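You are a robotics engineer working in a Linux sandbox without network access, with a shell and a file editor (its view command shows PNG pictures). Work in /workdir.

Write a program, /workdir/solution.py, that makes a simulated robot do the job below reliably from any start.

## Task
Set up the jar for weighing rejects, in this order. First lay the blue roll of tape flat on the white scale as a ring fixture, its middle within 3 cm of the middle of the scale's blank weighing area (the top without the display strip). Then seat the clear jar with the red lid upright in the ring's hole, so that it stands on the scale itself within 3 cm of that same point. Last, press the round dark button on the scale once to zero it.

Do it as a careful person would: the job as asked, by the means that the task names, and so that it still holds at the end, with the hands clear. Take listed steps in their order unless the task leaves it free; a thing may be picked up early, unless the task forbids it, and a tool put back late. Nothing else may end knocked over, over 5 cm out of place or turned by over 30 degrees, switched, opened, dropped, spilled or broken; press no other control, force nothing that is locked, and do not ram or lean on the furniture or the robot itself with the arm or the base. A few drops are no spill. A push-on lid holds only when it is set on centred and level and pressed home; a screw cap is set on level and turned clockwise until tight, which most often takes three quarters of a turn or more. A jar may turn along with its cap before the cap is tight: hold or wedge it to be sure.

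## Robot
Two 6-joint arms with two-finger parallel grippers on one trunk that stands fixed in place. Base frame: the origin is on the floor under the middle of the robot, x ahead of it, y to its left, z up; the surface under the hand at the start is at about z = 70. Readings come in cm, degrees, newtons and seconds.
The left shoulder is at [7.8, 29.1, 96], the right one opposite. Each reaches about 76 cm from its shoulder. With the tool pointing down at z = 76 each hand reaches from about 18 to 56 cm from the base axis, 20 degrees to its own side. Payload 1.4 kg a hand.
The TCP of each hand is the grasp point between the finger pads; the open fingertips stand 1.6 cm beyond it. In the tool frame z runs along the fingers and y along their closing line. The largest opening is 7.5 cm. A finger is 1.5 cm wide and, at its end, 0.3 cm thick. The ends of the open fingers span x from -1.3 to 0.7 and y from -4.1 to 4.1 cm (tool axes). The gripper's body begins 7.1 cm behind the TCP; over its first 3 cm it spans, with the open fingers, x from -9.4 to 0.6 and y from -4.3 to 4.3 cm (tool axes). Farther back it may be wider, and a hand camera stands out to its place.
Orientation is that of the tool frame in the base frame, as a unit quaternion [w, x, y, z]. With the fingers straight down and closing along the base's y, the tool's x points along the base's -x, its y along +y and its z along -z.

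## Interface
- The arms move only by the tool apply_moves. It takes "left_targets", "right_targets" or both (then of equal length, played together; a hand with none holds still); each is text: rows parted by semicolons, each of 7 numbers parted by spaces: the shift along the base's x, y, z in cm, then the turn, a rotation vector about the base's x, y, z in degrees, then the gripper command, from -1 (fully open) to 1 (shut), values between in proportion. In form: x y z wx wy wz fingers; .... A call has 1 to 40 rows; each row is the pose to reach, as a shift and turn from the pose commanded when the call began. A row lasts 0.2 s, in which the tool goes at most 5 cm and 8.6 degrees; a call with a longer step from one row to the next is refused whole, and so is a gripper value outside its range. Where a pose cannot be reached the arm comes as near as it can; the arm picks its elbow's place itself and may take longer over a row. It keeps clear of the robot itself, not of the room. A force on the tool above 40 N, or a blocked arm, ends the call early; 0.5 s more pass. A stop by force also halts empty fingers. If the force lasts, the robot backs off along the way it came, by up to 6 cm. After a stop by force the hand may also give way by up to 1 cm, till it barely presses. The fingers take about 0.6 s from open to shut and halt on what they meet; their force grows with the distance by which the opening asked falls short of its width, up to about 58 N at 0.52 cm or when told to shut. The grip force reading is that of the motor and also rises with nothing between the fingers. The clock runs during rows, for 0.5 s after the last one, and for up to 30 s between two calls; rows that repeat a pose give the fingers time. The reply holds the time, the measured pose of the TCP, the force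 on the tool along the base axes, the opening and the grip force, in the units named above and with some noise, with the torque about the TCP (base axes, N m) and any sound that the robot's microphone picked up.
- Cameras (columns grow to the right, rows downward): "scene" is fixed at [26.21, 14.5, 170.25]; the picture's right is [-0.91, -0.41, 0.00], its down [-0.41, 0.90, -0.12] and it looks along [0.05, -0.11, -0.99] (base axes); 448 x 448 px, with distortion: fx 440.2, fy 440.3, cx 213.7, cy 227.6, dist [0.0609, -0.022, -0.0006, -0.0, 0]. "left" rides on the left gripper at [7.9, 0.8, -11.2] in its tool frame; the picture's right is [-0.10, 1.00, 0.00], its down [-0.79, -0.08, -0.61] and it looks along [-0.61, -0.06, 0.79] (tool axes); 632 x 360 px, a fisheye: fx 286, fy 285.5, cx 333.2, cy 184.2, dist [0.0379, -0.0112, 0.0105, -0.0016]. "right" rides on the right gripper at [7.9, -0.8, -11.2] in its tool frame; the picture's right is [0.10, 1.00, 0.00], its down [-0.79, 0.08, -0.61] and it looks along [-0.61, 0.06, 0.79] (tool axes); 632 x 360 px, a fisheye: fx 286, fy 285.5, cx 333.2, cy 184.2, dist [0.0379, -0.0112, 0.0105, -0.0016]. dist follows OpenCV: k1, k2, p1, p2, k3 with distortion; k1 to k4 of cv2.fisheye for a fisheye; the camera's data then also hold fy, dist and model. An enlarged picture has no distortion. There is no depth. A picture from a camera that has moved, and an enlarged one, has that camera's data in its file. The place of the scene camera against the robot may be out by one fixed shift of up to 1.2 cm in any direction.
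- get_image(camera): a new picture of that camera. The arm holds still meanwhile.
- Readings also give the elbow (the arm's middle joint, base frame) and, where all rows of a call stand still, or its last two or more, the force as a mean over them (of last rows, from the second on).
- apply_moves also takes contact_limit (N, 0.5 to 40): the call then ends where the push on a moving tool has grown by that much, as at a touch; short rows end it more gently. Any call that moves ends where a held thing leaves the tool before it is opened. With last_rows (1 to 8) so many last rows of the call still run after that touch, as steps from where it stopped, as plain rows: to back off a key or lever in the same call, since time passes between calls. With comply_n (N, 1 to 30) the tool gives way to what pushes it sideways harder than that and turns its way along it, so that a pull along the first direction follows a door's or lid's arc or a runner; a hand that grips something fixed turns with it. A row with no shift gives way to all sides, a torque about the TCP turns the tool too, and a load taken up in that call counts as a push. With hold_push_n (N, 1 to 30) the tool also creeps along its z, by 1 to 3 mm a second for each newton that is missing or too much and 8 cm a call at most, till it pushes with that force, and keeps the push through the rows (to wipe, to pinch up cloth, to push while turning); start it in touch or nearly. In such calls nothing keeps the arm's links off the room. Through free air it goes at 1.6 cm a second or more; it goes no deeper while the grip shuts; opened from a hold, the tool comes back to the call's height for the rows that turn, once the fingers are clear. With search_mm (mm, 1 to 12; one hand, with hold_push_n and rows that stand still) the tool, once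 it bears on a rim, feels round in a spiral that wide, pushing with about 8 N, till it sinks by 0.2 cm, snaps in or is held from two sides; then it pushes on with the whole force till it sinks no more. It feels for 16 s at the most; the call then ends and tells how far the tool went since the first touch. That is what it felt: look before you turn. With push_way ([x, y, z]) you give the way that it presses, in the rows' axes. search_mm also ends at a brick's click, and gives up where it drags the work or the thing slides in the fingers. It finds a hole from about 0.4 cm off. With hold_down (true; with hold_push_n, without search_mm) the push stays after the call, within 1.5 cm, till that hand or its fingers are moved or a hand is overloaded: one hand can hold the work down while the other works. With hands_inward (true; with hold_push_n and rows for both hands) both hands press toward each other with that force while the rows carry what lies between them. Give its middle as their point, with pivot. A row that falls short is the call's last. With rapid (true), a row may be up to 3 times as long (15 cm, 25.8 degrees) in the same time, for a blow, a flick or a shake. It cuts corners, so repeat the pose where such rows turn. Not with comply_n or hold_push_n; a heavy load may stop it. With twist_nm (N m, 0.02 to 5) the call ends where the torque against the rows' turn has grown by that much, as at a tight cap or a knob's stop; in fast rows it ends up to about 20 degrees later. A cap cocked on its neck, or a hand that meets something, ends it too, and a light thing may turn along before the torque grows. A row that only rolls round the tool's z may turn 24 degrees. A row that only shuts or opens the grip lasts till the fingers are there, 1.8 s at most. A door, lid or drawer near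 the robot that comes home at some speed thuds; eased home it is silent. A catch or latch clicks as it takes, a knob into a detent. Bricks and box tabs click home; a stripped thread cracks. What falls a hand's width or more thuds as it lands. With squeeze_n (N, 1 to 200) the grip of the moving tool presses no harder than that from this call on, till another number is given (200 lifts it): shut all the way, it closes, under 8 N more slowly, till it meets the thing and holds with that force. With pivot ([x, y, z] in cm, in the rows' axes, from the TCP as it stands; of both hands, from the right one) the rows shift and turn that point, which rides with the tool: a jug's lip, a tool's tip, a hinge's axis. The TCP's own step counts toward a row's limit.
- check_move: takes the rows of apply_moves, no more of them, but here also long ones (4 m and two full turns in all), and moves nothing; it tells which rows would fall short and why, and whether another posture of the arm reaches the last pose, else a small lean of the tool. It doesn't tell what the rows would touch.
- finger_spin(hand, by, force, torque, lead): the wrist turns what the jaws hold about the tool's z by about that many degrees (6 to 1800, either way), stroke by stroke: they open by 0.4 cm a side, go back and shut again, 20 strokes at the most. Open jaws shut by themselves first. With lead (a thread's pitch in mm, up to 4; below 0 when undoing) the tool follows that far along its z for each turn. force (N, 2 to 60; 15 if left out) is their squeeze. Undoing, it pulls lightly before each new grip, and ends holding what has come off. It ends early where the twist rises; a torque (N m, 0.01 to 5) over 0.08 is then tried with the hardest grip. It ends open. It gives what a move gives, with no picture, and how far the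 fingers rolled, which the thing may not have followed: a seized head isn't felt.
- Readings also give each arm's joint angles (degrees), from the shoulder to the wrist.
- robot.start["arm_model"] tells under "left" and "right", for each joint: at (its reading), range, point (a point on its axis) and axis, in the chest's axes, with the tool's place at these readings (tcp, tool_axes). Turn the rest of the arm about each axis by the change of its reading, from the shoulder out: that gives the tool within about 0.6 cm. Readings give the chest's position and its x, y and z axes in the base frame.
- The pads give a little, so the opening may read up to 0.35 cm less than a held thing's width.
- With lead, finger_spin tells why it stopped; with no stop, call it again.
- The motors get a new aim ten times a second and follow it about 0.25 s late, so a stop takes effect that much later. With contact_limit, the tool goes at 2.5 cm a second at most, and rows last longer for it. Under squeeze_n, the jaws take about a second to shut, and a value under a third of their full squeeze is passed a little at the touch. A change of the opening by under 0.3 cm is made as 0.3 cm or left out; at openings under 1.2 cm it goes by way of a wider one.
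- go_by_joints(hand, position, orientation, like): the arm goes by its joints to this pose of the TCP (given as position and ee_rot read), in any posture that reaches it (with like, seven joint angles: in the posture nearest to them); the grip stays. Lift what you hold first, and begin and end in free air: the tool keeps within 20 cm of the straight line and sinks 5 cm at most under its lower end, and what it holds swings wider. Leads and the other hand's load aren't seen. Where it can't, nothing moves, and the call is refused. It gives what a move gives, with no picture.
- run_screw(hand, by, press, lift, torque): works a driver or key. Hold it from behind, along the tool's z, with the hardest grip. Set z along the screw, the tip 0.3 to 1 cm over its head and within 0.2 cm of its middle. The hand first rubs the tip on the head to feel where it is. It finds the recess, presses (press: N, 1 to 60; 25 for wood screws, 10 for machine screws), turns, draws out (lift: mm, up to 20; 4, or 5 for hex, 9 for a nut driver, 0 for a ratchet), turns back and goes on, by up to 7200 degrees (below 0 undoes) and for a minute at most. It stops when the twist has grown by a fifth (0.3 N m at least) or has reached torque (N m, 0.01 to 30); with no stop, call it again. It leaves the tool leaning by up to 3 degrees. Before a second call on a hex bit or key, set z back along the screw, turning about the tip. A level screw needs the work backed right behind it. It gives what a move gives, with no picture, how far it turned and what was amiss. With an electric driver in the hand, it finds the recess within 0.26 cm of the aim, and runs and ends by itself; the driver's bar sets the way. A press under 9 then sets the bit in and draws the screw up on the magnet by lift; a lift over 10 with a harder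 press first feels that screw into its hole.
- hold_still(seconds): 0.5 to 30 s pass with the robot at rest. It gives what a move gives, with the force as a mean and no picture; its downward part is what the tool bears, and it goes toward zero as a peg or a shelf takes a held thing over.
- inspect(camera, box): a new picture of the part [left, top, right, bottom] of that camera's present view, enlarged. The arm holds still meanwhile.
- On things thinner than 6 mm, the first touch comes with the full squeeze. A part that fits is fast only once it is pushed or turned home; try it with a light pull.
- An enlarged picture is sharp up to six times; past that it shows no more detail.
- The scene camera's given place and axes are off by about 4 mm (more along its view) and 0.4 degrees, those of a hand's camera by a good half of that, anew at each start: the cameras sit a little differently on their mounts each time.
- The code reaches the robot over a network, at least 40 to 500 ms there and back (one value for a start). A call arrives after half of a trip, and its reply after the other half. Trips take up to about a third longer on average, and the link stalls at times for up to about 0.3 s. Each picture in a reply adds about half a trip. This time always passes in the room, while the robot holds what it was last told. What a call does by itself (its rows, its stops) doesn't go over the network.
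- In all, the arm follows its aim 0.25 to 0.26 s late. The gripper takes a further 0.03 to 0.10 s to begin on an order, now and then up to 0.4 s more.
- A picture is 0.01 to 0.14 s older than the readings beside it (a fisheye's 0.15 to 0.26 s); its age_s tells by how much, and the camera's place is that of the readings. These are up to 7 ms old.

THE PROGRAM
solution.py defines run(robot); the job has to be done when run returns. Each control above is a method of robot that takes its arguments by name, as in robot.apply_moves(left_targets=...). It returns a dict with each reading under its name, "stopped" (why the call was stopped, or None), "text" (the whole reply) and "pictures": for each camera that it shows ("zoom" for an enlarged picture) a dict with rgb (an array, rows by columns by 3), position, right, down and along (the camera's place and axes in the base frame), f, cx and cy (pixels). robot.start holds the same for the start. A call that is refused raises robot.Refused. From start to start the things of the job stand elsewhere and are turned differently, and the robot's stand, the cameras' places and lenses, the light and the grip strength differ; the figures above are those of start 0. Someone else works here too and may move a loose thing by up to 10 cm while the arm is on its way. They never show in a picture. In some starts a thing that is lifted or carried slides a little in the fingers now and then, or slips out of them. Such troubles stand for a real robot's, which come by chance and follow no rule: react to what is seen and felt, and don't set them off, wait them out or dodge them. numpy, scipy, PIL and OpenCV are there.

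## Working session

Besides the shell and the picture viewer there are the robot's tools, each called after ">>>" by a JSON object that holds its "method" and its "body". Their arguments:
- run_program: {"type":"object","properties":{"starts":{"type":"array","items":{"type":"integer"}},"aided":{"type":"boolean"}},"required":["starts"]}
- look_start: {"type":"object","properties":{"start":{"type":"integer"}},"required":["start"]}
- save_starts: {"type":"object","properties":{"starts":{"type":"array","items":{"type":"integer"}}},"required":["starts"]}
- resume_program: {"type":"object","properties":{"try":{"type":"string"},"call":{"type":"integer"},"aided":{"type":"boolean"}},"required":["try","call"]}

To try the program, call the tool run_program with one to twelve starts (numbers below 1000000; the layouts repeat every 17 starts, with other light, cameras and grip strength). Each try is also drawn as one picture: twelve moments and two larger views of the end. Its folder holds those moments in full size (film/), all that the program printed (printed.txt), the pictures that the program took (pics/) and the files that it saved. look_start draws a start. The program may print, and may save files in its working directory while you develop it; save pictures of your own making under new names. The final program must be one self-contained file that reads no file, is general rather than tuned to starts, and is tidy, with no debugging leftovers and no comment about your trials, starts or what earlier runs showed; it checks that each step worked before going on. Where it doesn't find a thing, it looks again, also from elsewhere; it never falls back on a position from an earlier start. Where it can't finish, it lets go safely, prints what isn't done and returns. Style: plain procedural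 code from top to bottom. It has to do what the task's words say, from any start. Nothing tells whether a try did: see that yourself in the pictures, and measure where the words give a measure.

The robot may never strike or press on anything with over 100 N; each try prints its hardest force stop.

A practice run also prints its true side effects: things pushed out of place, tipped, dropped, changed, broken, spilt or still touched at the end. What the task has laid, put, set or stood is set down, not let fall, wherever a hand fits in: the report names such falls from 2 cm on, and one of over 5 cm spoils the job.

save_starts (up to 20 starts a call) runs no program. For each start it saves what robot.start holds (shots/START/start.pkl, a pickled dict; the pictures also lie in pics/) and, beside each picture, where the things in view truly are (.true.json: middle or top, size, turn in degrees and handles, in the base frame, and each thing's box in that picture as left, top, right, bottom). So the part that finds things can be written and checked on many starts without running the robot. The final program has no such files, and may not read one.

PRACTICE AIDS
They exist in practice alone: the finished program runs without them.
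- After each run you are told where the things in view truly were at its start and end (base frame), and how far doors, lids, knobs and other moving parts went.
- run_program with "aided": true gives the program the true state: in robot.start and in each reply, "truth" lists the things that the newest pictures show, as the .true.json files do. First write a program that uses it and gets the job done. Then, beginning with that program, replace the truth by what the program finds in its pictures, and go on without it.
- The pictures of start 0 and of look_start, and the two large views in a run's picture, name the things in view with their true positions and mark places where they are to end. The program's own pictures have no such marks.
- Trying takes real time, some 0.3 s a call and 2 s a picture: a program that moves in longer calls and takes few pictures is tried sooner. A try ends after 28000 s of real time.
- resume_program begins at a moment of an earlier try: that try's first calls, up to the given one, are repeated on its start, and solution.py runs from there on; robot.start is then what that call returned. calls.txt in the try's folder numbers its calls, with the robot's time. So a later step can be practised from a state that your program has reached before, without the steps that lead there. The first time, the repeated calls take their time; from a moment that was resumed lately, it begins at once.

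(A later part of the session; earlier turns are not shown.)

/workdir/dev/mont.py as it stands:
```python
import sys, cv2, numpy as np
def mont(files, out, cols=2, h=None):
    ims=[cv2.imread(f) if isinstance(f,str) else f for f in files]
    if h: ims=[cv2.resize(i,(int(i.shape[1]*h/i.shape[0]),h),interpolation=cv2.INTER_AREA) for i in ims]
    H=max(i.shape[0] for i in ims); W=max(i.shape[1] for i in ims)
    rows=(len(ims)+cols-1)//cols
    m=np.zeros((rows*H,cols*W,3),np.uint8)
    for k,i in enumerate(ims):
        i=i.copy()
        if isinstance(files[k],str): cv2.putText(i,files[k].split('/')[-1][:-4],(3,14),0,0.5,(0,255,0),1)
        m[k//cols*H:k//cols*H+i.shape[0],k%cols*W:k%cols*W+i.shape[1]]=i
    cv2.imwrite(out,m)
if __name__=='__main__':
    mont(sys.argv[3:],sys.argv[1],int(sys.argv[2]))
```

```bash
cd /workdir && cat > dev/show.py <<'EOF'
import sys, pickle, cv2, numpy as np, glob
sys.path.insert(0,'dev')
from mont import mont
def folder(run):
    run=str(run)
    if '_' in run:
        a,b=run.split('_'); return f'runs/{int(a):03d}_start{b}'
    return glob.glob(f'runs/{int(run):03d}_*')[0]
def load(run):
    L=pickle.load(open(folder(run)+'/log.pkl','rb'))
    for n,kw,r in L:
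        for p in r.get('pictures',{}).values(): p['rgb']=cv2.imdecode(p['rgb'],1)
    return L
if __name__=='__main__':
    L=load(sys.argv[1]); ims=[]
    for a in sys.argv[3:]:
        im=list(L[int(a)][2]['pictures'].values())[0]['rgb'][:,:,::-1].copy()
        cv2.putText(im,a,(4,18),0,0.6,(0,255,0),2); ims.append(im)
    mont(ims,'pics/m1.png',int(sys.argv[2]),h=360)
EOF
python3 dev/show.py 7_5 3 5 7 18 22 24 31 48 52 56 60 63 74; cut -c1-230 runs/007_start4/printed.txt | sed 's/ *$//' | head -175
```

```text
1 t1.9 l 6 by [-5.3  16.52  2.62 -0.34  0.23  0.12 -1.  ]  -> [31.26 32.18 94.66] F [1.3, -0.9, -0.4] op 7.5 0.1
2 t3.8 r 6 by [  1.15 -17.2   -6.22  -0.23  -0.12  -0.12  -1.  ]  -> [ 30.79 -31.97  94.81] F [3.9, 0.4, 2.0] op 7.5 0.0
3 get_image {'camera': 'scene'} [('tape', [35.0, -25.9, 71.2], 0), (' jar', [33.3, 26.7, 74.4], 0), ('btn', -0.0)]
   * scene tilt None {'scale': (([44.26,  2.53, 69.45,  0.25]), 0.99), 'ring': (([ 34.42, -25.43,  69.45,   0.  ]), 0.68), 'jar': (([32.4 , 27.15, 69.45,  0.  ]), 1.0)}
4 get_image {'camera': 'left'} [('tape', [35.0, -25.9, 71.2], 0), (' jar', [33.3, 26.7, 74.4], 0), ('btn', -0.0)]
   * left tilt [-1.31 -0.95] {'scale': (([44.38,  1.39, 69.72, -1.26]), 0.89), 'ring': (([ 33.7 , -26.61,  69.72,   0.  ]), 0.56), 'jar': (([33.2 , 26.66, 69.72,  0.  ]), 0.87)}
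5 get_image {'camera': 'right'} [('tape', [35.0, -25.9, 71.2], 0), (' jar', [33.3, 26.7, 74.4], 0), ('btn', -0.0)]
   * right tilt [-0.34 -2.96] {'scale': (([46.81,  1.25, 70.02, -2.68]), 0.9), 'ring': (([ 35.47, -26.14,  70.02,   0.  ]), 1.0)}
   * plan ring [(6, 'right', 0, -1), (6, 'right', 0, 1), (14, 'right', 10, -1), (14, 'right', 10, 1), (26, 'right', 20, -1), (26, 'right', 20, 1)]
6 t8.6 r 6 by [  3.78   1.81 -14.26   0.74   2.58   9.37  -1.  ]  -> [ 34.86 -30.26  81.03] F [-0.7, -2.0, 0.9] op 7.5 0.0
7 get_image {'camera': 'right'} [('tape', [35.0, -25.9, 71.2], 0), (' jar', [33.3, 26.7, 74.4], 0), ('btn', -0.0)]
   * right tilt [-0.32 -2.9 ] {'scale': (([46.37,  1.47, 70.07, -2.32]), 0.73), 'ring': (([ 35.15, -25.85,  70.07,   0.  ]), 0.96)}
8 t10.4 r 3 by [ 0.44 -0.33 -3.86 -0.02  0.79  0.2  -0.23]  -> [ 35.34 -30.43  77.19] F [-1.1, 1.3, 2.5] op 4.61 0.0
9 get_image {'camera': 'right'} [('tape', [35.0, -25.9, 71.2], 0), (' jar', [33.3, 26.7, 74.4], 0), ('btn', -0.0)]
   * right tilt [-0.3  -2.64] {'ring': (([ 35.1 , -25.95,  70.09,   0.  ]), 0.89)}
10 t11.9 r 2 by [-0.09 -0.26 -1.4   0.01 -0.16 -0.27 -0.23]  -> [ 35.54 -30.63  75.77] F [0.3, 0.6, 0.6] op 4.61 0.0
11 get_image {'camera': 'right'} [('tape', [35.0, -25.9, 71.2], 0), (' jar', [33.3, 26.7, 74.4], 0), ('btn', -0.0)]
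   * right tilt [-0.35 -2.58] {'ring': (([ 35.11, -25.93,  70.07,   0.  ]), 0.87)}
12 t13.4 r 2 by [-0.28 -0.04 -1.    0.04 -0.1  -0.27 -0.23]  -> [ 35.14 -30.69  74.75] F [0.3, 0.2, 1.8] op 4.61 0.1
13 t15.0 r 4 by [ 0.12  0.02 -1.58  0.04  0.01 -0.03 -0.23] {'contact_limit': 12} -> [ 35.13 -30.72  73.24] F [0.0, 0.0, 1.6] op 4.61 0.0
14 t16.3 r 3 by [ 0.13  0.05 -1.07  0.06 -0.22  0.08 -0.23] {'contact_limit': 12} -> [ 35.2  -30.68  72.16] F [-1.0, -0.2, 1.6] op 4.61 0.0
15 get_image {'camera': 'right'} [('tape', [35.0, -25.9, 71.2], 0), (' jar', [33.3, 26.7, 74.4], 0), ('btn', -0.0)]
   * before grip [-0.06 -0.01 -0.01]
16 t19.4 r 4 by [0. 0. 0. 0. 0. 0. 1.] {'squeeze_n': 30} -> [ 35.18 -30.72  72.05] F [0.4, 0.8, 1.6] op 1.8 27.9
17 get_image {'camera': 'right'} [('tape', [35.2, -26.1, 71.3], 0), (' jar', [33.3, 26.7, 74.4], 0), ('btn', -0.0)]
   * held ring top shift [ 0.22 -0.19  0.02] foot shift [ 0.22 -0.19  0.02] tilt [ 0.11 -0.  ] {'ring': 0.6597222222222222}
18 t21.2 r 4 by [ 0.    0.    4.35 -0.19 -0.01  0.09  1.  ]  -> [ 34.58 -30.71  75.55] F [-0.4, -0.3, -3.4] op 1.8 26.8
19 get_image {'camera': 'right'} [('tape', [34.6, -26.1, 74.7], 1), (' jar', [33.3, 26.7, 74.4], 0), ('btn', -0.0)]
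   * held ring top shift [ 0.26 -0.19 -0.01] foot shift [ 0.2  -0.19 -0.01] tilt [0.15 1.32] {'ring': 0.6666666666666666}
20 t26.0 r 17 by [  9.17  29.1    0.2   -3.44  -1.71 -30.01   1.  ]  -> [44.24 -2.15 76.34] F [-11.4, -8.2, 0.5] op 1.8 27.0
21 get_image {'camera': 'right'} [('tape', [46.4, 2.1, 75.3], 1), (' jar', [33.3, 26.7, 74.4], 0), ('btn', -0.0)]
   * right tilt [-0.27 -1.95] {'scale': (([45.25,  1.78, 70.17, -2.43]), 0.39)}
   * held ring top shift [ 0.08 -0.14  0.05] foot shift [ 0.09 -0.18  0.06] tilt [-0.88 -0.14] {'ring': 0.6736111111111112}
22 t27.6 r 2 by [ 0.5  -0.29 -0.87  1.1  -0.02  0.05  1.  ]  -> [44.56 -2.16 75.62] F [-7.8, -4.4, 1.0] op 1.8 26.8
23 t28.9 r 2 by [ 0.18 -0.28 -0.05  0.56  0.2   0.05  1.  ]  -> [44.8  -2.44 75.43] F [-5.6, -2.2, -0.3] op 1.8 27.4
24 get_image {'camera': 'right'} [('tape', [46.8, 2.0, 74.4], 0), (' jar', [33.3, 26.7, 74.4], 0), ('btn', -0.0)]
   * right tilt [-0.5 -1.9] {'scale': (([45.41,  1.6 , 70.12, -2.76]), 0.41)}
   * held ring top shift [ 0.05 -0.2  -0.02] foot shift [ 0.06 -0.2  -0.02] tilt [-0.06 -0.28] {'ring': 0.6875}
25 t30.4 r 2 by [ 0.1  -0.2  -0.81  0.17  0.17  0.06  1.  ]  -> [44.88 -2.61 74.74] F [-5.5, -4.3, 0.2] op 1.8 26.1
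26 get_image {'camera': 'right'} [('tape', [46.8, 1.8, 73.8], 0), (' jar', [33.3, 26.7, 74.4], 0), ('btn', -0.0)]
27 t32.4 r 4 by [ 0.01 -0.03 -1.22  0.27  0.04  0.06  1.  ] {'contact_limit': 8} -> [45.05 -2.48 74.03] F [-0.5, -0.3, 0.1] op 1.8 26.3 stopped in row 4 (right hand): the force on the tool changed by as much as was asked; the comm
   * touched
   * down [0.17 0.16 0.14]
28 get_image {'camera': 'right'} [('tape', [47.0, 1.9, 73.1], 0), (' jar', [33.3, 26.7, 74.4], 0), ('btn', -0.0)]
29 t34.4 r 4 by [ 0.    0.    0.    0.    0.    0.   -0.23]  -> [45.04 -2.48 74.03] F [-0.9, -0.4, 0.3] op 4.61 0.1
30 t36.1 r 5 by [ 0.01  0.    4.5  -0.17  0.24 -0.05 -0.23]  -> [44.74 -2.75 77.54] F [-5.0, -2.7, -1.1] op 4.61 0.0
31 get_image {'camera': 'right'} [('tape', [47.0, 1.9, 73.0], 0), (' jar', [33.3, 26.7, 74.4], 0), ('btn', -0.0)]
   * right tilt [-0.39 -1.85] {'scale': (([45.36,  1.6 , 70.2 , -2.74]), 0.52), 'ring': (([47.42,  1.4 , 72.  ,  0.  ]), 0.85)}
32 t38.3 r 4 by [ 0.    0.    7.46  0.    0.    0.   -0.23]  -> [44.85 -2.7  84.72] F [2.7, 2.3, -2.0] op 4.61 0.0
33 t41.0 r 10 by [-13.85 -29.3   10.28   2.48  -0.84  20.93  -1.  ]  -> [ 31.54 -31.88  96.27] F [3.5, 0.4, 1.1] op 7.5 0.1
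34 get_image {'camera': 'scene'} [('tape', [47.0, 1.9, 73.0], 0), (' jar', [33.3, 26.7, 74.4], 0), ('btn', -0.0)]
   * scene tilt None {'scale': (([44.26,  2.53, 69.45,  0.28]), 0.97), 'ring': (([46.29,  2.47, 71.25,  0.  ]), 1.0), 'jar': (([32.4 , 27.17, 69.45,  0.  ]), 1.0)}
35 get_image {'camera': 'left'} [('tape', [47.0, 1.9, 73.0], 0), (' jar', [33.3, 26.7, 74.4], 0), ('btn', -0.0)]
   * left tilt [-1.26 -0.94] {'scale': (([44.37,  1.45, 69.65, -1.38]), 0.86), 'ring': (([46.45,  1.28, 71.45,  0.  ]), 0.94), 'jar': (([33.24, 26.69, 69.65,  0.  ]), 0.87)}
36 get_image {'camera': 'right'} [('tape', [47.0, 1.9, 73.0], 0), (' jar', [33.3, 26.7, 74.4], 0), ('btn', -0.0)]
   * right tilt [-0.67 -2.73] {'scale': (([46.7 ,  1.27, 69.68, -2.68]), 0.86), 'ring': (([48.75,  1.15, 71.48,  0.  ]), 0.99)}
   * plan jar [(9, 'left', 0, 0), (12, 'left', 10, 0), (32, 'left', 20, 0)]
37 t44.8 l 5 by [ 0.92 -4.96 -7.51  0.75  1.14 -6.34 -1.  ]  -> [32.42 27.28 87.62] F [-0.5, 0.5, 1.1] op 7.5 0.1
38 get_image {'camera': 'left'} [('tape', [47.0, 1.9, 73.0], 0), (' jar', [33.3, 26.7, 74.4], 0), ('btn', -0.0)]
   * left tilt [-1.43 -0.79] {'scale': (([44.39,  1.32, 69.8 , -1.44]), 0.54), 'ring': (([46.44,  1.2 , 71.6 ,  0.  ]), 0.7), 'jar': (([33.28, 26.67, 69.8 ,  0.  ]), 0.92)}
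39 t46.6 l 3 by [ 0.56 -0.58 -4.12  0.57  0.09 -0.04 -1.  ]  -> [32.89 26.51 83.46] F [-0.8, -0.1, 2.3] op 7.5 0.1
40 get_image {'camera': 'left'} [('tape', [47.0, 1.9, 73.0], 0), (' jar', [33.3, 26.7, 74.4], 0), ('btn', -0.0)]
   * left tilt [-1.59 -0.69] {'scale': (([44.42,  1.31, 69.86, -1.28]), 0.52), 'ring': (([46.46,  1.21, 71.66,  0.  ]), 0.61), 'jar': (([33.28, 26.71, 69.86,  0.  ]), 0.92)}
41 t48.3 l 2 by [ 0.1   0.23 -1.3   0.15  0.23  0.08 -1.  ]  -> [33.   26.62 82.06] F [-2.4, -1.0, 1.5] op 7.5 0.1
42 get_image {'camera': 'left'} [('tape', [47.0, 1.9, 73.0], 0), (' jar', [33.3, 26.7, 74.4], 0), ('btn', -0.0)]
   * left tilt [-1.68 -0.59] {'scale': (([44.52,  1.53, 69.91, -1.05]), 0.48), 'ring': (([46.51,  1.46, 71.71,  0.  ]), 0.65), 'jar': (([33.26, 26.84, 69.91,  0.  ]), 0.97)}
43 t50.0 l 2 by [-0.04  0.25 -0.85  0.21 -0.22 -0.04 -1.  ]  -> [33.05 26.82 81.32] F [0.0, -1.2, 2.3] op 7.5 0.1
44 t52.1 l 6 by [-0.09  0.05 -2.96  0.21 -0.1  -0.16 -1.  ] {'contact_limit': 12} -> [32.88 26.96 78.27] F [-1.5, -0.5, 0.2] op 7.5 0.1
45 t53.9 l 5 by [ 0.08 -0.09 -2.16 -0.35  0.04 -0.15 -1.  ] {'contact_limit': 12} -> [33.   26.99 76.15] F [0.0, -0.1, 2.3] op 7.5 0.0
46 get_image {'camera': 'left'} [('tape', [47.0, 1.9, 73.0], 0), (' jar', [33.3, 26.7, 74.4], 0), ('btn', -0.0)]
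   * before grip [0.04 0.12 0.04]
47 t56.4 l 4 by [0. 0. 0. 0. 0. 0. 1.] {'squeeze_n': 30} -> [32.85 27.02 75.98] F [1.4, 0.8, 2.5] op 6.27 26.4
48 get_image {'camera': 'left'} [('tape', [47.0, 1.9, 73.0], 0), (' jar', [33.3, 26.9, 74.4], 0), ('btn', -0.0)]
   * held jar top shift [ 0.01  0.16 -0.12] foot shift [ 0.59 -0.13 -0.1 ] tilt [-1.78 -3.64] {'jar': 0.65}
49 t58.8 l 6 by [ 0.    0.    7.02 -0.37 -0.18  0.19  1.  ]  -> [32.36 27.22 82.36] F [0.5, -1.0, -3.1] op 4.81 0.1 stopped in row 6 (left hand): the held thing left the tool; the commanded pose is now the measured one
50 t59.9 l 2 by [0.   0.   2.64 0.   0.   0.   1.  ]  -> [32.23 27.24 84.78] F [-3.9, -0.4, -1.0] op 2.31 0.0
51 t61.4 l 4 by [-1.23  4.76 10.22 -0.4  -1.78  6.29 -1.  ]  -> [30.89 31.84 94.99] F [1.8, -1.9, -2.3] op 7.5 0.0
52 get_image {'camera': 'scene'} [('tape', [47.0, 1.9, 73.0], 0), (' jar', [30.0, 25.3, 74.4], 0), ('btn', -0.0)]
   * scene tilt None {'scale': (([44.25,  2.52, 69.49,  0.28]), 0.98), 'ring': (([46.29,  2.46, 71.29,  0.  ]), 1.0), 'jar': (([29.07, 25.76, 69.49,  0.  ]), 0.75)}
53 get_image {'camera': 'left'} [('tape', [47.0, 1.9, 73.0], 0), (' jar', [30.0, 25.3, 74.4], 0), ('btn', -0.0)]
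   * left tilt [-1.19 -0.93] {'scale': (([44.35,  1.53, 69.67, -1.24]), 0.85), 'ring': (([46.44,  1.37, 71.47,  0.  ]), 0.94), 'jar': (([29.85, 25.42, 69.67,  0.  ]), 0.83)}
54 get_image {'camera': 'right'} [('tape', [47.0, 1.9, 73.0], 0), (' jar', [30.0, 25.3, 74.4], 0), ('btn', -0.0)]
   * right tilt [-0.65 -2.83] {'scale': (([46.74,  1.26, 69.71, -2.59]), 0.85), 'ring': (([48.79,  1.14, 71.51,  0.  ]), 0.99)}
   * plan jar [(9, 'left', 0, 0), (18, 'left', 10, 0), (38, 'left', 20, 0)]
55 t65.0 l 5 by [ -2.12  -6.03  -7.8   -0.62   0.3  -10.41  -1.  ]  -> [29.37 25.88 87.7 ] F [2.9, -0.6, 2.0] op 7.5 0.1
56 get_image {'camera': 'left'} [('tape', [47.0, 1.9, 73.0], 0), (' jar', [30.0, 25.3, 74.4], 0), ('btn', -0.0)]
   * left tilt [-1.45 -0.78] {'scale': (([44.48,  1.31, 69.85, -1.14]), 0.52), 'ring': (([46.51,  1.15, 71.65,  0.  ]), 0.35), 'jar': (([29.98, 25.32, 69.85,  0.  ]), 0.92)}
57 t66.8 l 3 by [ 0.31 -0.51 -4.15  0.47  0.93  0.03 -1.  ]  -> [29.7  25.35 83.55] F [0.1, 0.1, 1.9] op 7.5 0.1
58 get_image {'camera': 'left'} [('tape', [47.0, 1.9, 73.0], 0), (' jar', [30.0, 25.3, 74.4], 0), ('btn', -0.0)]
   * left tilt [-1.45 -0.82] {'scale': (([44.48,  1.34, 69.92, -1.29]), 0.44), 'jar': (([29.97, 25.32, 69.92,  0.  ]), 0.93)}
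59 t68.5 l 2 by [-0.03  0.03 -1.33  0.29  0.18  0.13 -1.  ]  -> [29.44 25.3  82.13] F [-1.0, 2.1, 1.4] op 7.5 0.1
60 get_image {'camera': 'left'} [('tape', [47.0, 1.9, 73.0], 0), (' jar', [30.0, 25.3, 74.4], 0), ('btn', -0.0)]
   * left tilt [-1.52 -0.64] {'scale': (([44.42,  1.46, 69.95, -1.17]), 0.41), 'jar': (([29.94, 25.34, 69.95,  0.  ]), 0.97)}
61 t70.1 l 2 by [ 0.21  0.1  -0.88  0.16 -0.45 -0.33 -1.  ]  -> [29.7  25.34 81.19] F [-0.9, -0.6, 1.8] op 7.5 0.1
62 t72.1 l 6 by [-0.05  0.06 -2.79  0.07 -0.21 -0.21 -1.  ] {'contact_limit': 12} -> [29.68 25.46 78.56] F [-0.8, 0.4, 1.9] op 7.5 0.1
63 t74.2 l 6 by [-0.03 -0.06 -2.41  0.1   0.12  0.25 -1.  ] {'contact_limit': 12} -> [29.64 25.38 76.13] F [0.5, -0.6, 1.8] op 7.5 0.0
64 get_image {'camera': 'left'} [('tape', [47.0, 1.9, 73.0], 0), (' jar', [30.0, 25.3, 74.4], 0), ('btn', -0.0)]
   * before grip [-0.01 -0.02 -0.02]
65 t76.6 l 4 by [0. 0. 0. 0. 0. 0. 1.] {'squeeze_n': 30} -> [29.52 25.43 76.04] F [1.2, -0.3, 1.7] op 6.22 27.4
66 get_image {'camera': 'left'} [('tape', [47.0, 1.9, 73.0], 0), (' jar', [30.0, 25.3, 74.4], 0), ('btn', -0.0)]
   * held jar top shift [-0.    0.07 -0.16] foot shift [ 0.54 -0.32 -0.14] tilt [-2.43 -3.39] {'jar': 0.5666666666666667}
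67 t79.0 l 6 by [ 0.    0.    6.96 -0.15 -0.08  0.02  1.  ]  -> [29.07 25.54 82.39] F [0.9, -0.8, -3.7] op 6.22 27.4
68 get_image {'camera': 'left'} [('tape', [47.0, 1.9, 73.0], 0), (' jar', [29.5, 25.4, 80.7], 1), ('btn', -0.0)]
   * held jar top shift [ 0.15  0.03 -0.13] foot shift [ 0.58 -0.31 -0.11] tilt [-2.06 -2.68] {'jar': 0.5666666666666667}
69 t84.1 l 20 by [  17.47  -22.71   -0.01   -1.21    2.5  -113.86    1.  ]  -> [47.05  3.08 83.07] F [5.8, -3.3, 0.7] op 6.14 26.8
70 get_image {'camera': 'left'} [('tape', [47.0, 1.9, 73.0], 0), (' jar', [46.7, 2.9, 81.2], 0), ('btn', -0.0)]
   * left tilt [-0.57 -0.66] {'scale': (([45.11,  1.85, 70.12, -1.6 ]), 0.51), 'ring': (([47.11,  1.67, 71.92,  0.  ]), 0.53)}
   * held jar top shift [ 0.    0.07 -0.15] foot shift [-0.46 -0.3  -0.13] tilt [-2.26  2.89] {'jar': 0.5}
71 t85.7 l 2 by [ 0.31 -1.05 -1.06  0.01  0.58 -0.45  1.  ]  -> [47.22  2.02 81.98] F [-4.2, 3.2, -0.4] op 6.14 26.2
72 get_image {'camera': 'left'} [('tape', [47.0, 1.9, 73.0], 0), (' jar', [46.9, 1.9, 80.1], 0), ('btn', -0.0)]
   * left tilt [-0.14 -0.77] {'scale': (([45.19,  1.87, 70.11, -1.57]), 0.48), 'ring': (([47.16,  1.69, 71.91,  0.  ]), 0.6)}
   * held jar top shift [ 0.07 -0.03 -0.17] foot shift [-0.5  -0.34 -0.15] tilt [-1.97  3.58] {'jar': 0.5166666666666667}
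73 t87.3 l 2 by [ 0.19  0.04 -0.79 -0.42  0.18  0.11  1.  ]  -> [47.39  1.98 81.27] F [0.2, 0.4, -0.1] op 6.14 26.1
74 get_image {'camera': 'left'} [('tape', [47.0, 1.9, 73.0], 0), (' jar', [46.9, 1.6, 79.4], 1), ('btn', -0.0)]
75 t89.5 l 6 by [ 0.02  0.07 -2.08 -0.   -0.12 -0.04  1.  ] {'contact_limit': 8} -> [47.6   1.79 79.66] F [0.0, -0.3, 0.6] op 6.14 26.8
76 t90.7 l 4 by [-0.19  0.27 -1.27  0.44  0.51 -0.04  1.  ] {'contact_limit': 8} -> [47.38  1.96 79.14] F [3.7, -2.7, -0.9] op 6.14 26.2 stopped in row 3 (left hand): the force on the tool changed by as much as was asked; the comm
   * touched
77 t92.1 l 5 by [ 0.03  0.1  -1.55 -0.06 -0.01  0.21  1.  ] {'contact_limit': 8} -> [47.4   1.91 78.94] F [-1.8, 1.4, 0.2] op 6.14 26.8 stopped in row 3 (left hand): the force on the tool changed by as much as was asked; the comma
   * touched
   * down [-0.04 -0.13  0.95]
78 get_image {'camera': 'left'} [('tape', [47.0, 1.9, 73.0], 0), (' jar', [47.0, 1.6, 77.0], 1), ('btn', -0.0)]
79 t94.1 l 4 by [ 0.  0.  0.  0.  0.  0. -1.]  -> [47.39  1.89 78.94] F [-0.3, 0.4, -0.5] op 7.5 0.0
80 t96.0 l 6 by [ 0.01  0.02  7.   -0.2  -0.23  0.21 -1.  ]  -> [47.35  2.07 85.17] F [-0.1, -0.5, -1.7] op 7.5 0.0
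81 get_image {'camera': 'left'} [('tape', [47.0, 1.9, 73.0], 0), (' jar', [46.9, 1.6, 76.2], 0), ('btn', -0.0)]
   * left tilt [-0.04 -0.82] {'scale': (([45.36,  2.14, 70.15, -1.46]), 0.7), 'ring': (([47.32,  1.95, 71.95,  0.  ]), 0.64), 'jar': (([47.22,  1.66, 71.95,  0.  ]), 0.98)}
82 t101.6 l 22 by [-16.35  29.93   9.83   1.86  -1.9  124.53  -1.  ]  -> [31.31 32.05 95.69] F [3.2, -0.2, 0.8] op 7.5 0.0
83 get_image {'camera': 'scene'} [('tape', [47.0, 1.9, 73.0], 0), (' jar', [46.9, 1.6, 76.2], 0), ('btn', -0.0)]
   * scene tilt None {'scale': (([44.26,  2.53, 69.41,  0.28]), 0.98), 'ring': (([46.26,  2.42, 71.21,  0.  ]), 0.99), 'jar': (([46.2 ,  2.19, 71.21,  0.  ]), 1.0)}
84 get_image {'camera': 'left'} [('tape', [47.0, 1.9, 73.0], 0), (' jar', [46.9, 1.6, 76.2], 0), ('btn', -0.0)]
   * left tilt [-0.91 -0.86] {'scale': (([44.35,  1.61, 69.42, -1.16]), 0.8), 'ring': (([46.46,  1.44, 71.22,  0.  ]), 0.69), 'jar': (([46.35,  1.21, 71.22,  0.  ]), 0.8)}
85 get_image {'camera': 'right'} [('tape', [47.0, 1.9, 73.0], 0), (' jar', [46.9, 1.6, 76.2], 0), ('btn', -0.0)]
   * right tilt [-0.62 -2.83] {'scale': (([46.74,  1.29, 69.73, -2.56]), 0.77), 'ring': (([48.76,  1.15, 71.53,  0.  ]), 0.66), 'jar': (([48.49,  0.64, 71.53,  0.  ]), 0.9)}
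   * press 0.0 left
86 t106.8 l 14 by [  4.38 -35.06 -11.58  -0.19   0.15 -47.92   1.  ]  -> [35.4  -3.31 84.64] F [-5.3, 6.5, -1.0] op 0.0 21.3
87 get_image {'camera': 'left'} [('tape', [47.0, 1.9, 73.0], 0), (' jar', [46.9, 1.6, 76.2], 0), ('btn', -0.0)]
   * left tilt [-0.71 -0.45] {'scale': (([45.21,  1.75, 70.1 , -1.47]), 0.75), 'ring': (([47.26,  1.59, 71.9 ,  0.  ]), 0.7)}
88 t108.8 l 4 by [ 1.07 -0.21 -6.34  0.33  0.12 -0.65  1.  ]  -> [36.4  -3.71 78.37] F [1.3, -2.3, 0.5] op 0.0 21.5
89 get_image {'camera': 'left'} [('tape', [47.0, 1.9, 73.0], 0), (' jar', [46.9, 1.6, 76.2], 0), ('btn', -0.0)]
   * left tilt [-0.67 -0.33] {'scale': (([45.34,  1.82, 70.13, -1.31]), 0.69), 'ring': (([47.4 ,  1.66, 71.93,  0.  ]), 0.69)}
90 t110.4 l 2 by [ 0.22  0.22 -2.34 -0.19 -0.    0.38  1.  ]  -> [36.83 -3.6  76.43] F [-0.3, -0.4, 1.3] op 0.0 21.5
91 get_image {'camera': 'left'} [('tape', [47.0, 1.9, 73.0], 0), (' jar', [46.9, 1.6, 76.2], 0), ('btn', -0.0)]
   * left tilt [-0.7  -0.42] {'scale': (([45.32,  1.8 , 70.14, -1.31]), 0.67), 'ring': (([47.38,  1.65, 71.94,  0.  ]), 0.69)}
92 t112.0 l 2 by [-0.24  0.1  -1.59  0.14  0.3   0.27  1.  ]  -> [36.71 -3.39 74.77] F [-0.9, -1.0, 2.2] op 0.0 20.9
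93 t113.7 l 5 by [-0.12 -0.11 -2.13 -0.   -0.01 -0.03  1.  ]  -> [36.62 -3.38 73.65] F [-2.6, 3.1, 5.7] op 0.0 21.3  [('heard', 'click')]
   * press [ 0.03  0.12 -0.19]
94 get_image {'camera': 'left'} [('tape', [47.0, 1.9, 73.0], 0), (' jar', [46.9, 1.6, 76.2], 0), ('btn', 0.2)]
95 t115.3 l 3 by [ 0.   0.  -0.5  0.   0.   0.   1. ]  -> [36.59 -3.42 73.63] F [-4.4, 5.9, 6.5] op 0.0 21.0
   * press [-0.    0.08 -0.21]
96 get_image {'camera': 'left'} [('tape', [47.0, 1.9, 73.0], 0), (' jar', [46.9, 1.6, 76.2], 0), ('btn', 0.2)]
97 t116.9 l 3 by [ 0.   0.  -0.5  0.   0.   0.   1. ]  -> [36.62 -3.39 73.61] F [-2.8, 2.5, 8.6] op 0.0 21.5
   * press [ 0.03  0.11 -0.23]
98 get_image {'camera': 'left'} [('tape', [47.0, 1.9, 73.0], 0), (' jar', [46.9, 1.6, 76.2], 0), ('btn', 0.2)]
99 t118.9 l 5 by [-0.03 -0.11 11.23 -0.05 -0.12  0.12  1.  ]  -> [36.2  -2.88 81.53] F [-0.5, 0.7, -2.7] op 0.0 20.9
100 t120.2 l 3 by [0.   0.   3.47 0.   0.   0.   1.  ]  -> [36.19 -2.88 84.85] F [-0.9, 2.0, -2.3] op 0.0 21.5
101 t123.1 l 11 by [-5.19 34.88 10.15 -0.83 -1.72 48.04 -1.  ]  -> [31.4  31.7  95.59] F [3.1, -0.2, 0.2] op 7.5 0.0
102 get_image {'camera': 'scene'} [('tape', [47.0, 1.9, 73.0], 0), (' jar', [46.9, 1.6, 76.2], 0), ('btn', -0.0)]
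103 inspect {'camera': 'scene', 'box': [207, 174, 283, 250]} [('tape', [47.0, 1.9, 73.0], 0), (' jar', [46.9, 1.6, 76.2], 0), ('btn', -0.0)]
```

View /workdir/pics/m1.png

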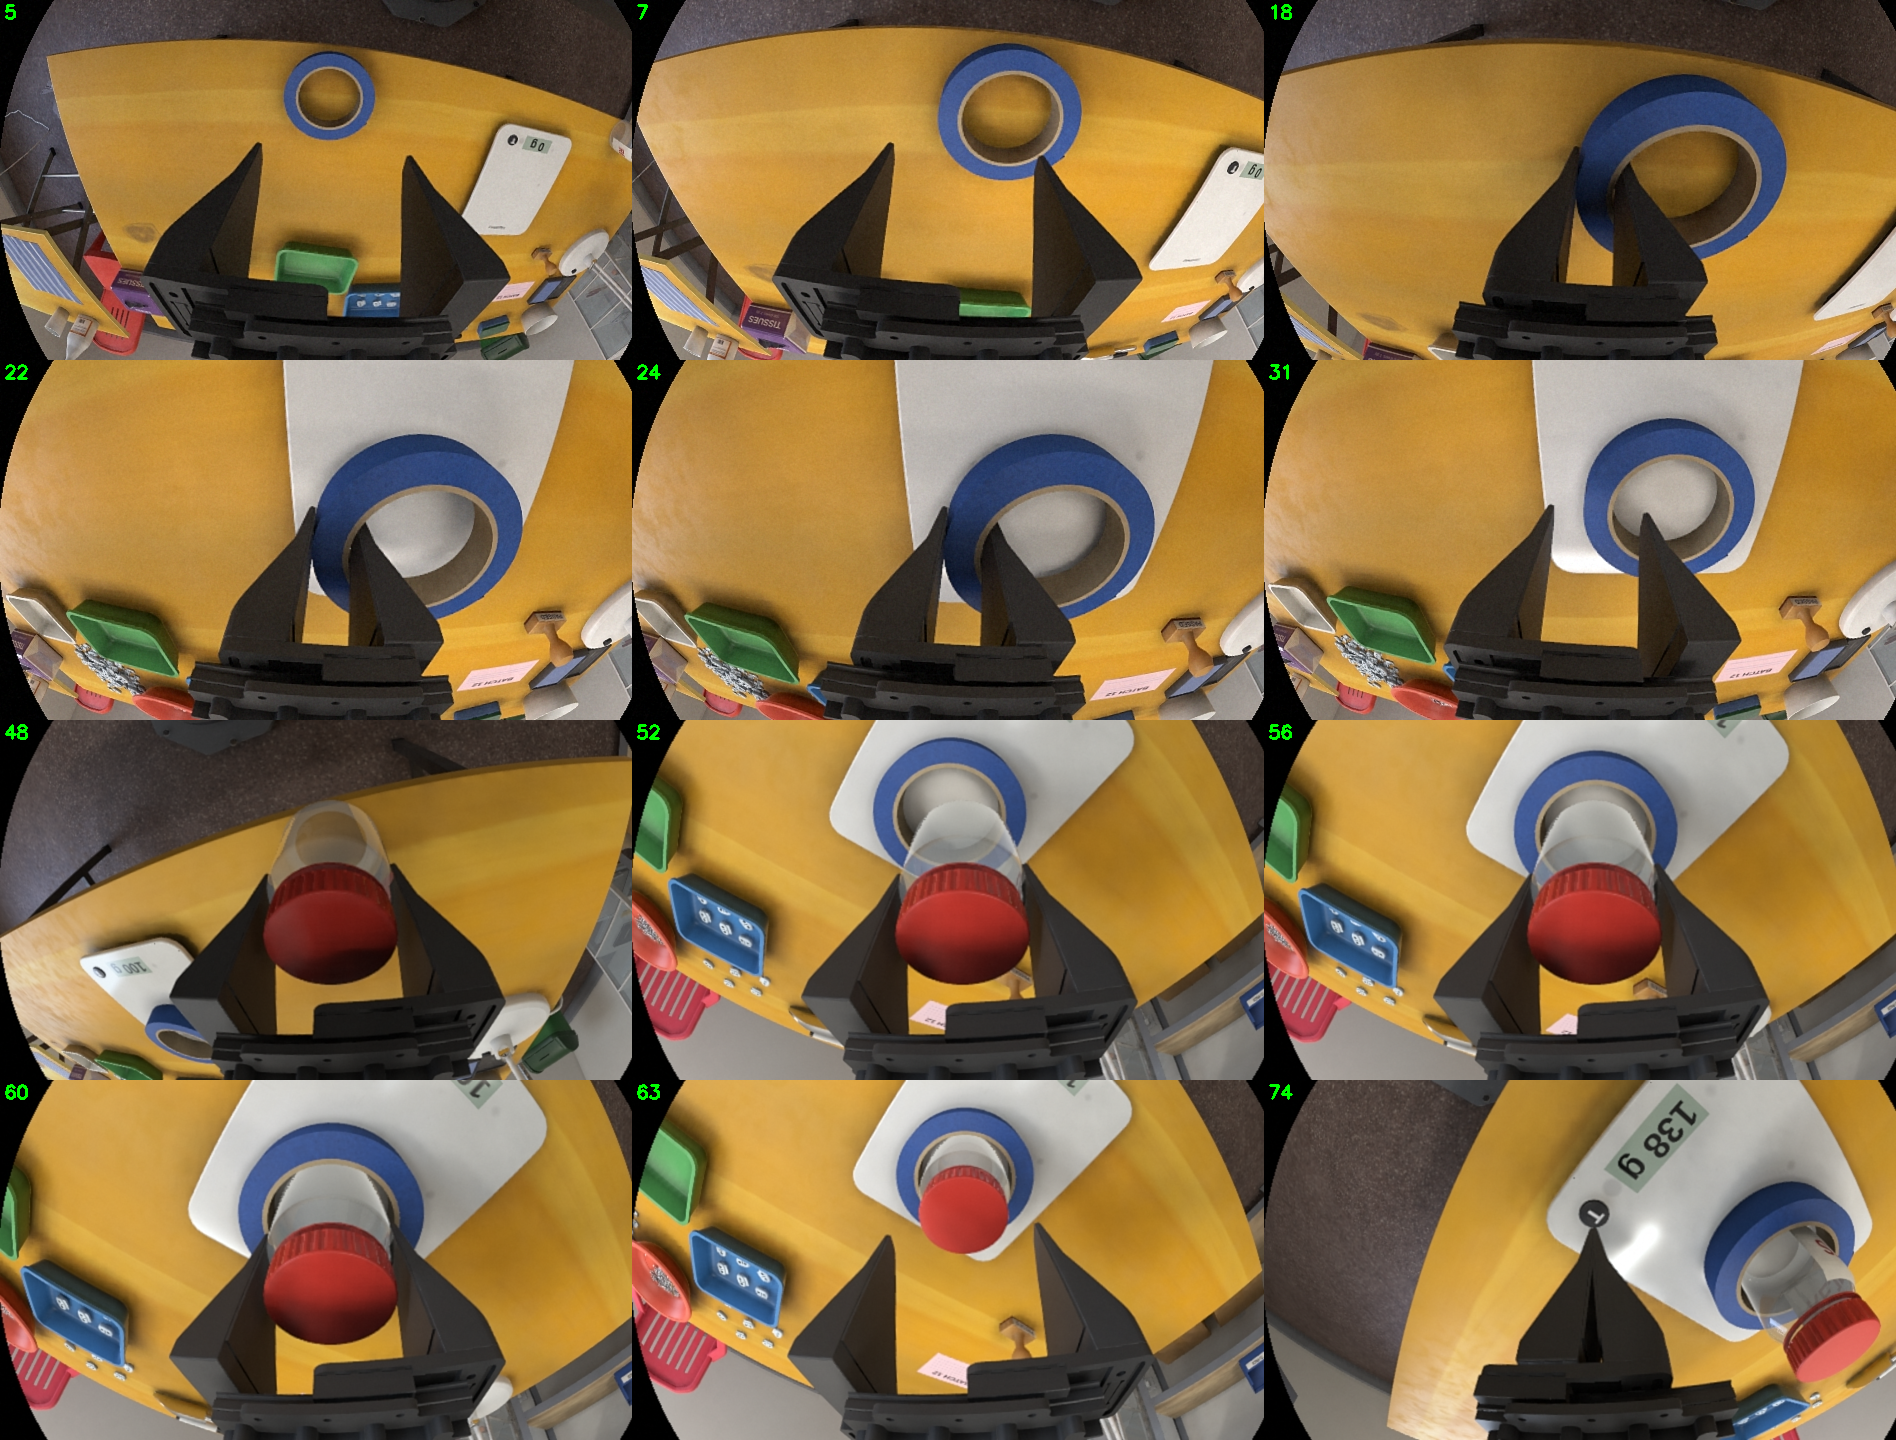

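```bash
cd /workdir && python3 - <<'EOF'
import sys; sys.path.insert(0,'dev')
from show import load
L=load('7_4')
r=L[48][2]
print(r.keys())
for t in r['truth']: print(t)
print(L[49][2]['text'])
print(L[49][2].keys())
print(L[49][2].get('truth'))
EOF
cat runs/007_start4/calls.txt | head -5; tail -c 600 runs/007_start4/calls.txt
```

```text
dict_keys(['stopped', 'text', 'taken', 'truth', 'pictures'])
{'name': 'masking tape', 'centre': [47.0, 1.9, 73.0], 'size': [11.2, 11.2, 2.5], 'yaw': 117.0, 'tilt': 0, 'foot_top_z': [71.8, 74.3]}
{'name': 'kitchen scale pan', 'top': [46.8, 2.0, 71.8], 'size': [14.6, 14.0], 'yaw': -90.0}
{'name': 'reject jar', 'centre': [33.3, 26.9, 74.4], 'size': [6.4, 6.4, 8.8], 'yaw': -71.0, 'tilt': 0, 'foot_top_z': [70.0, 78.8]}
{'name': 'kitchen scale tare button', 'centre': [36.4, -3.5, 71.9], 'handles': [[36.4, -3.5, 72.1]], 'moves': 'slides', 'axis': [0.0, 0.0, -1.0], 'now': -0.0, 'shut_open': [0.0, 0.2]}
{'name': 'jar lid', 'centre': [33.3, 26.9, 78.4], 'size': [5.4, 5.4, 1.5], 'yaw': -71.0, 'tilt': 0, 'foot_top_z': [77.6, 79.2]}
{'name': 'kitchen scale', 'centre': [45.0, 2.0, 70.9], 'size': [17.0, 22.0, 1.8], 'yaw': -90.0, 'tilt': 0, 'foot_top_z': [70.0, 71.8]}
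{'name': 'rubber stamp', 'centre': [63.0, 22.0, 73.4], 'size': [5.2, 2.9, 6.9], 'yaw': -95.0, 'tilt': 0, 'foot_top_z': [70.0, 76.9]}
{'name': 'desk lamp', 'centre': [67.5, 31.6, 92.8], 'size': [17.0, 37.4, 45.6], 'yaw': 20.0, 'tilt': 0, 'foot_top_z': [70.0, 115.6]}
{'name': 'desk lamp switch', 'centre': [69.4, 40.0, 72.2], 'handles': [[69.4, 40.0, 72.5]], 'moves': 'slides', 'axis': [0.0, 0.0, -1.0], 'now': -0.0, 'shut_open': [0.0, 0.2]}
{'name': 'green parts tray', 'centre': [66.5, -31.0, 71.7], 'size': [14.0, 11.0, 3.5], 'yaw': 84.0, 'tilt': 0, 'foot_top_z': [70.0, 73.5]}
time: 58.8
left_position: [32.36, 27.22, 82.36]
left_ee_rot: [-0.015, 0.054, 0.998, 0.017]
left_wrist_force: [0.5, -1.0, -3.1]
left_torque: [0.06, -0.05, 0.03]
left_opening: 4.81
left_gripper_force: 0.1
left_joint angles: [7.1, 20.1, 0.0, 118.9, 42.9, 91.9, 0.9]
left_elbow: [16.99, 28.6, 120.79]
right_position: [31.49, -31.87, 96.25]
right_ee_rot: [-0.01, 0.001, 1.0, 0.01]
right_wrist_force: [2.8, 0.4, 0.9]
right_torque: [-0.04, -0.02, -0.03]
right_opening: 7.5
right_gripper_force: 0.1
right_joint angles: [-4.1, 7.2, 0.0, 101.2, 72.9, 89.0, -4.0]
right_elbow: [11.3, -30.39, 122.19]
left joints allow a turn about the tool's z of: [120.0, -120.0]
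chest position: [-0.01, 0.0, 95.99]
chest axes: [[1.0, 0.0, 0.0], [0.0, 1.0, 0.0], [0.0, 0.0, 1.0]]
stopped in row 6 (left hand): the held thing left the tool; the commanded pose is now the measured one
dict_keys(['stopped', 'text', 'time', 'left_position', 'left_ee_rot', 'left_wrist_force', 'left_torque', 'left_opening', 'left_gripper_force', 'left_joint angles', 'left_elbow', 'right_position', 'right_ee_rot', 'right_wrist_force', 'right_torque', 'right_opening', 'right_gripper_force', 'right_joint angles', 'right_elbow', "left joints allow a turn about the tool's z of", 'chest position', 'chest axes', 'stopped in row 6 (left hand)', 'truth', 'pictures'])
[{'name': 'masking tape', 'centre': [47.0, 1.9, 73.0], 'size': [11.2, 11.2, 2.5], 'yaw': 117.0, 'tilt': 0, 'foot_top_z': [71.8, 74.3]}, {'name': 'kitchen scale pan', 'top': [46.8, 2.0, 71.8], 'size': [14.6, 14.0], 'yaw': -90.0}, {'name': 'reject jar', 'centre': [29.2, 24.5, 74.8], 'size': [6.4, 6.4, 8.8], 'yaw': -176.0, 'tilt': 13, 'foot_top_z': [69.5, 80.1]}, {'name': 'kitchen scale tare button', 'centre': [36.4, -3.5, 71.9], 'handles': [[36.4, -3.5, 72.1]], 'moves': 'slides', 'axis': [0.0, 0.0, -1.0], 'now': -0.0, 'shut_open': [0.0, 0.2]}, {'name': 'jar lid', 'centre': [28.7, 23.8, 78.7], 'size': [5.4, 5.4, 1.5], 'yaw': -176.0, 'tilt': 13, 'foot_top_z': [77.1, 80.3]}, {'name': 'kitchen scale', 'centre': [45.0, 2.0, 70.9], 'size': [17.0, 22.0, 1.8], 'yaw': -90.0, 'tilt': 0, 'foot_top_z': [70.0, 71.8]}, {'name': 'rubber stamp', 'centre': [63.0, 22.0, 73.4], 'size': [5.2, 2.9, 6.9], 'yaw': -95.0, 'tilt': 0, 'foot_top_z': [70.0, 76.9]}, {'name': 'desk lamp', 'centre': [67.5, 31.6, 92.8], 'size': [17.0, 37.4, 45.6], 'yaw': 20.0, 'tilt': 0, 'foot_top_z': [70.0, 115.6]}, {'name': 'desk lamp switch', 'centre': [69.4, 40.0, 72.2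], 'handles': [[69.4, 40.0, 72.5]], 'moves': 'slides', 'axis': [0.0, 0.0, -1.0], 'now': -0.0, 'shut_open': [0.0, 0.2]}, {'name': 'green parts tray', 'centre': [66.5, -31.0, 71.7], 'size': [14.0, 11.0, 3.5], 'yaw': 84.0, 'tilt': 0, 'foot_top_z': [70.0, 73.5]}]
1 1.9 s apply_moves
2 3.8 s apply_moves
3 4.0 s get_image
4 4.7 s get_image
5 5.2 s get_image
y_moves
77 92.1 s apply_moves
78 92.3 s get_image
79 94.1 s apply_moves
80 96.0 s apply_moves
81 96.2 s get_image
82 101.6 s apply_moves
83 101.8 s get_image
84 102.3 s get_image
85 102.9 s get_image
86 106.8 s apply_moves
87 107.0 s get_image
88 108.8 s apply_moves
89 109.0 s get_image
90 110.4 s apply_moves
91 110.6 s get_image
92 112.0 s apply_moves
93 113.7 s apply_moves
94 113.8 s get_image
95 115.3 s apply_moves
96 115.5 s get_image
97 116.9 s apply_moves
98 117.1 s get_image
99 118.9 s apply_moves
100 120.2 s apply_moves
101 123.1 s apply_moves
102 123.3 s get_image
103 123.6 s inspect
```

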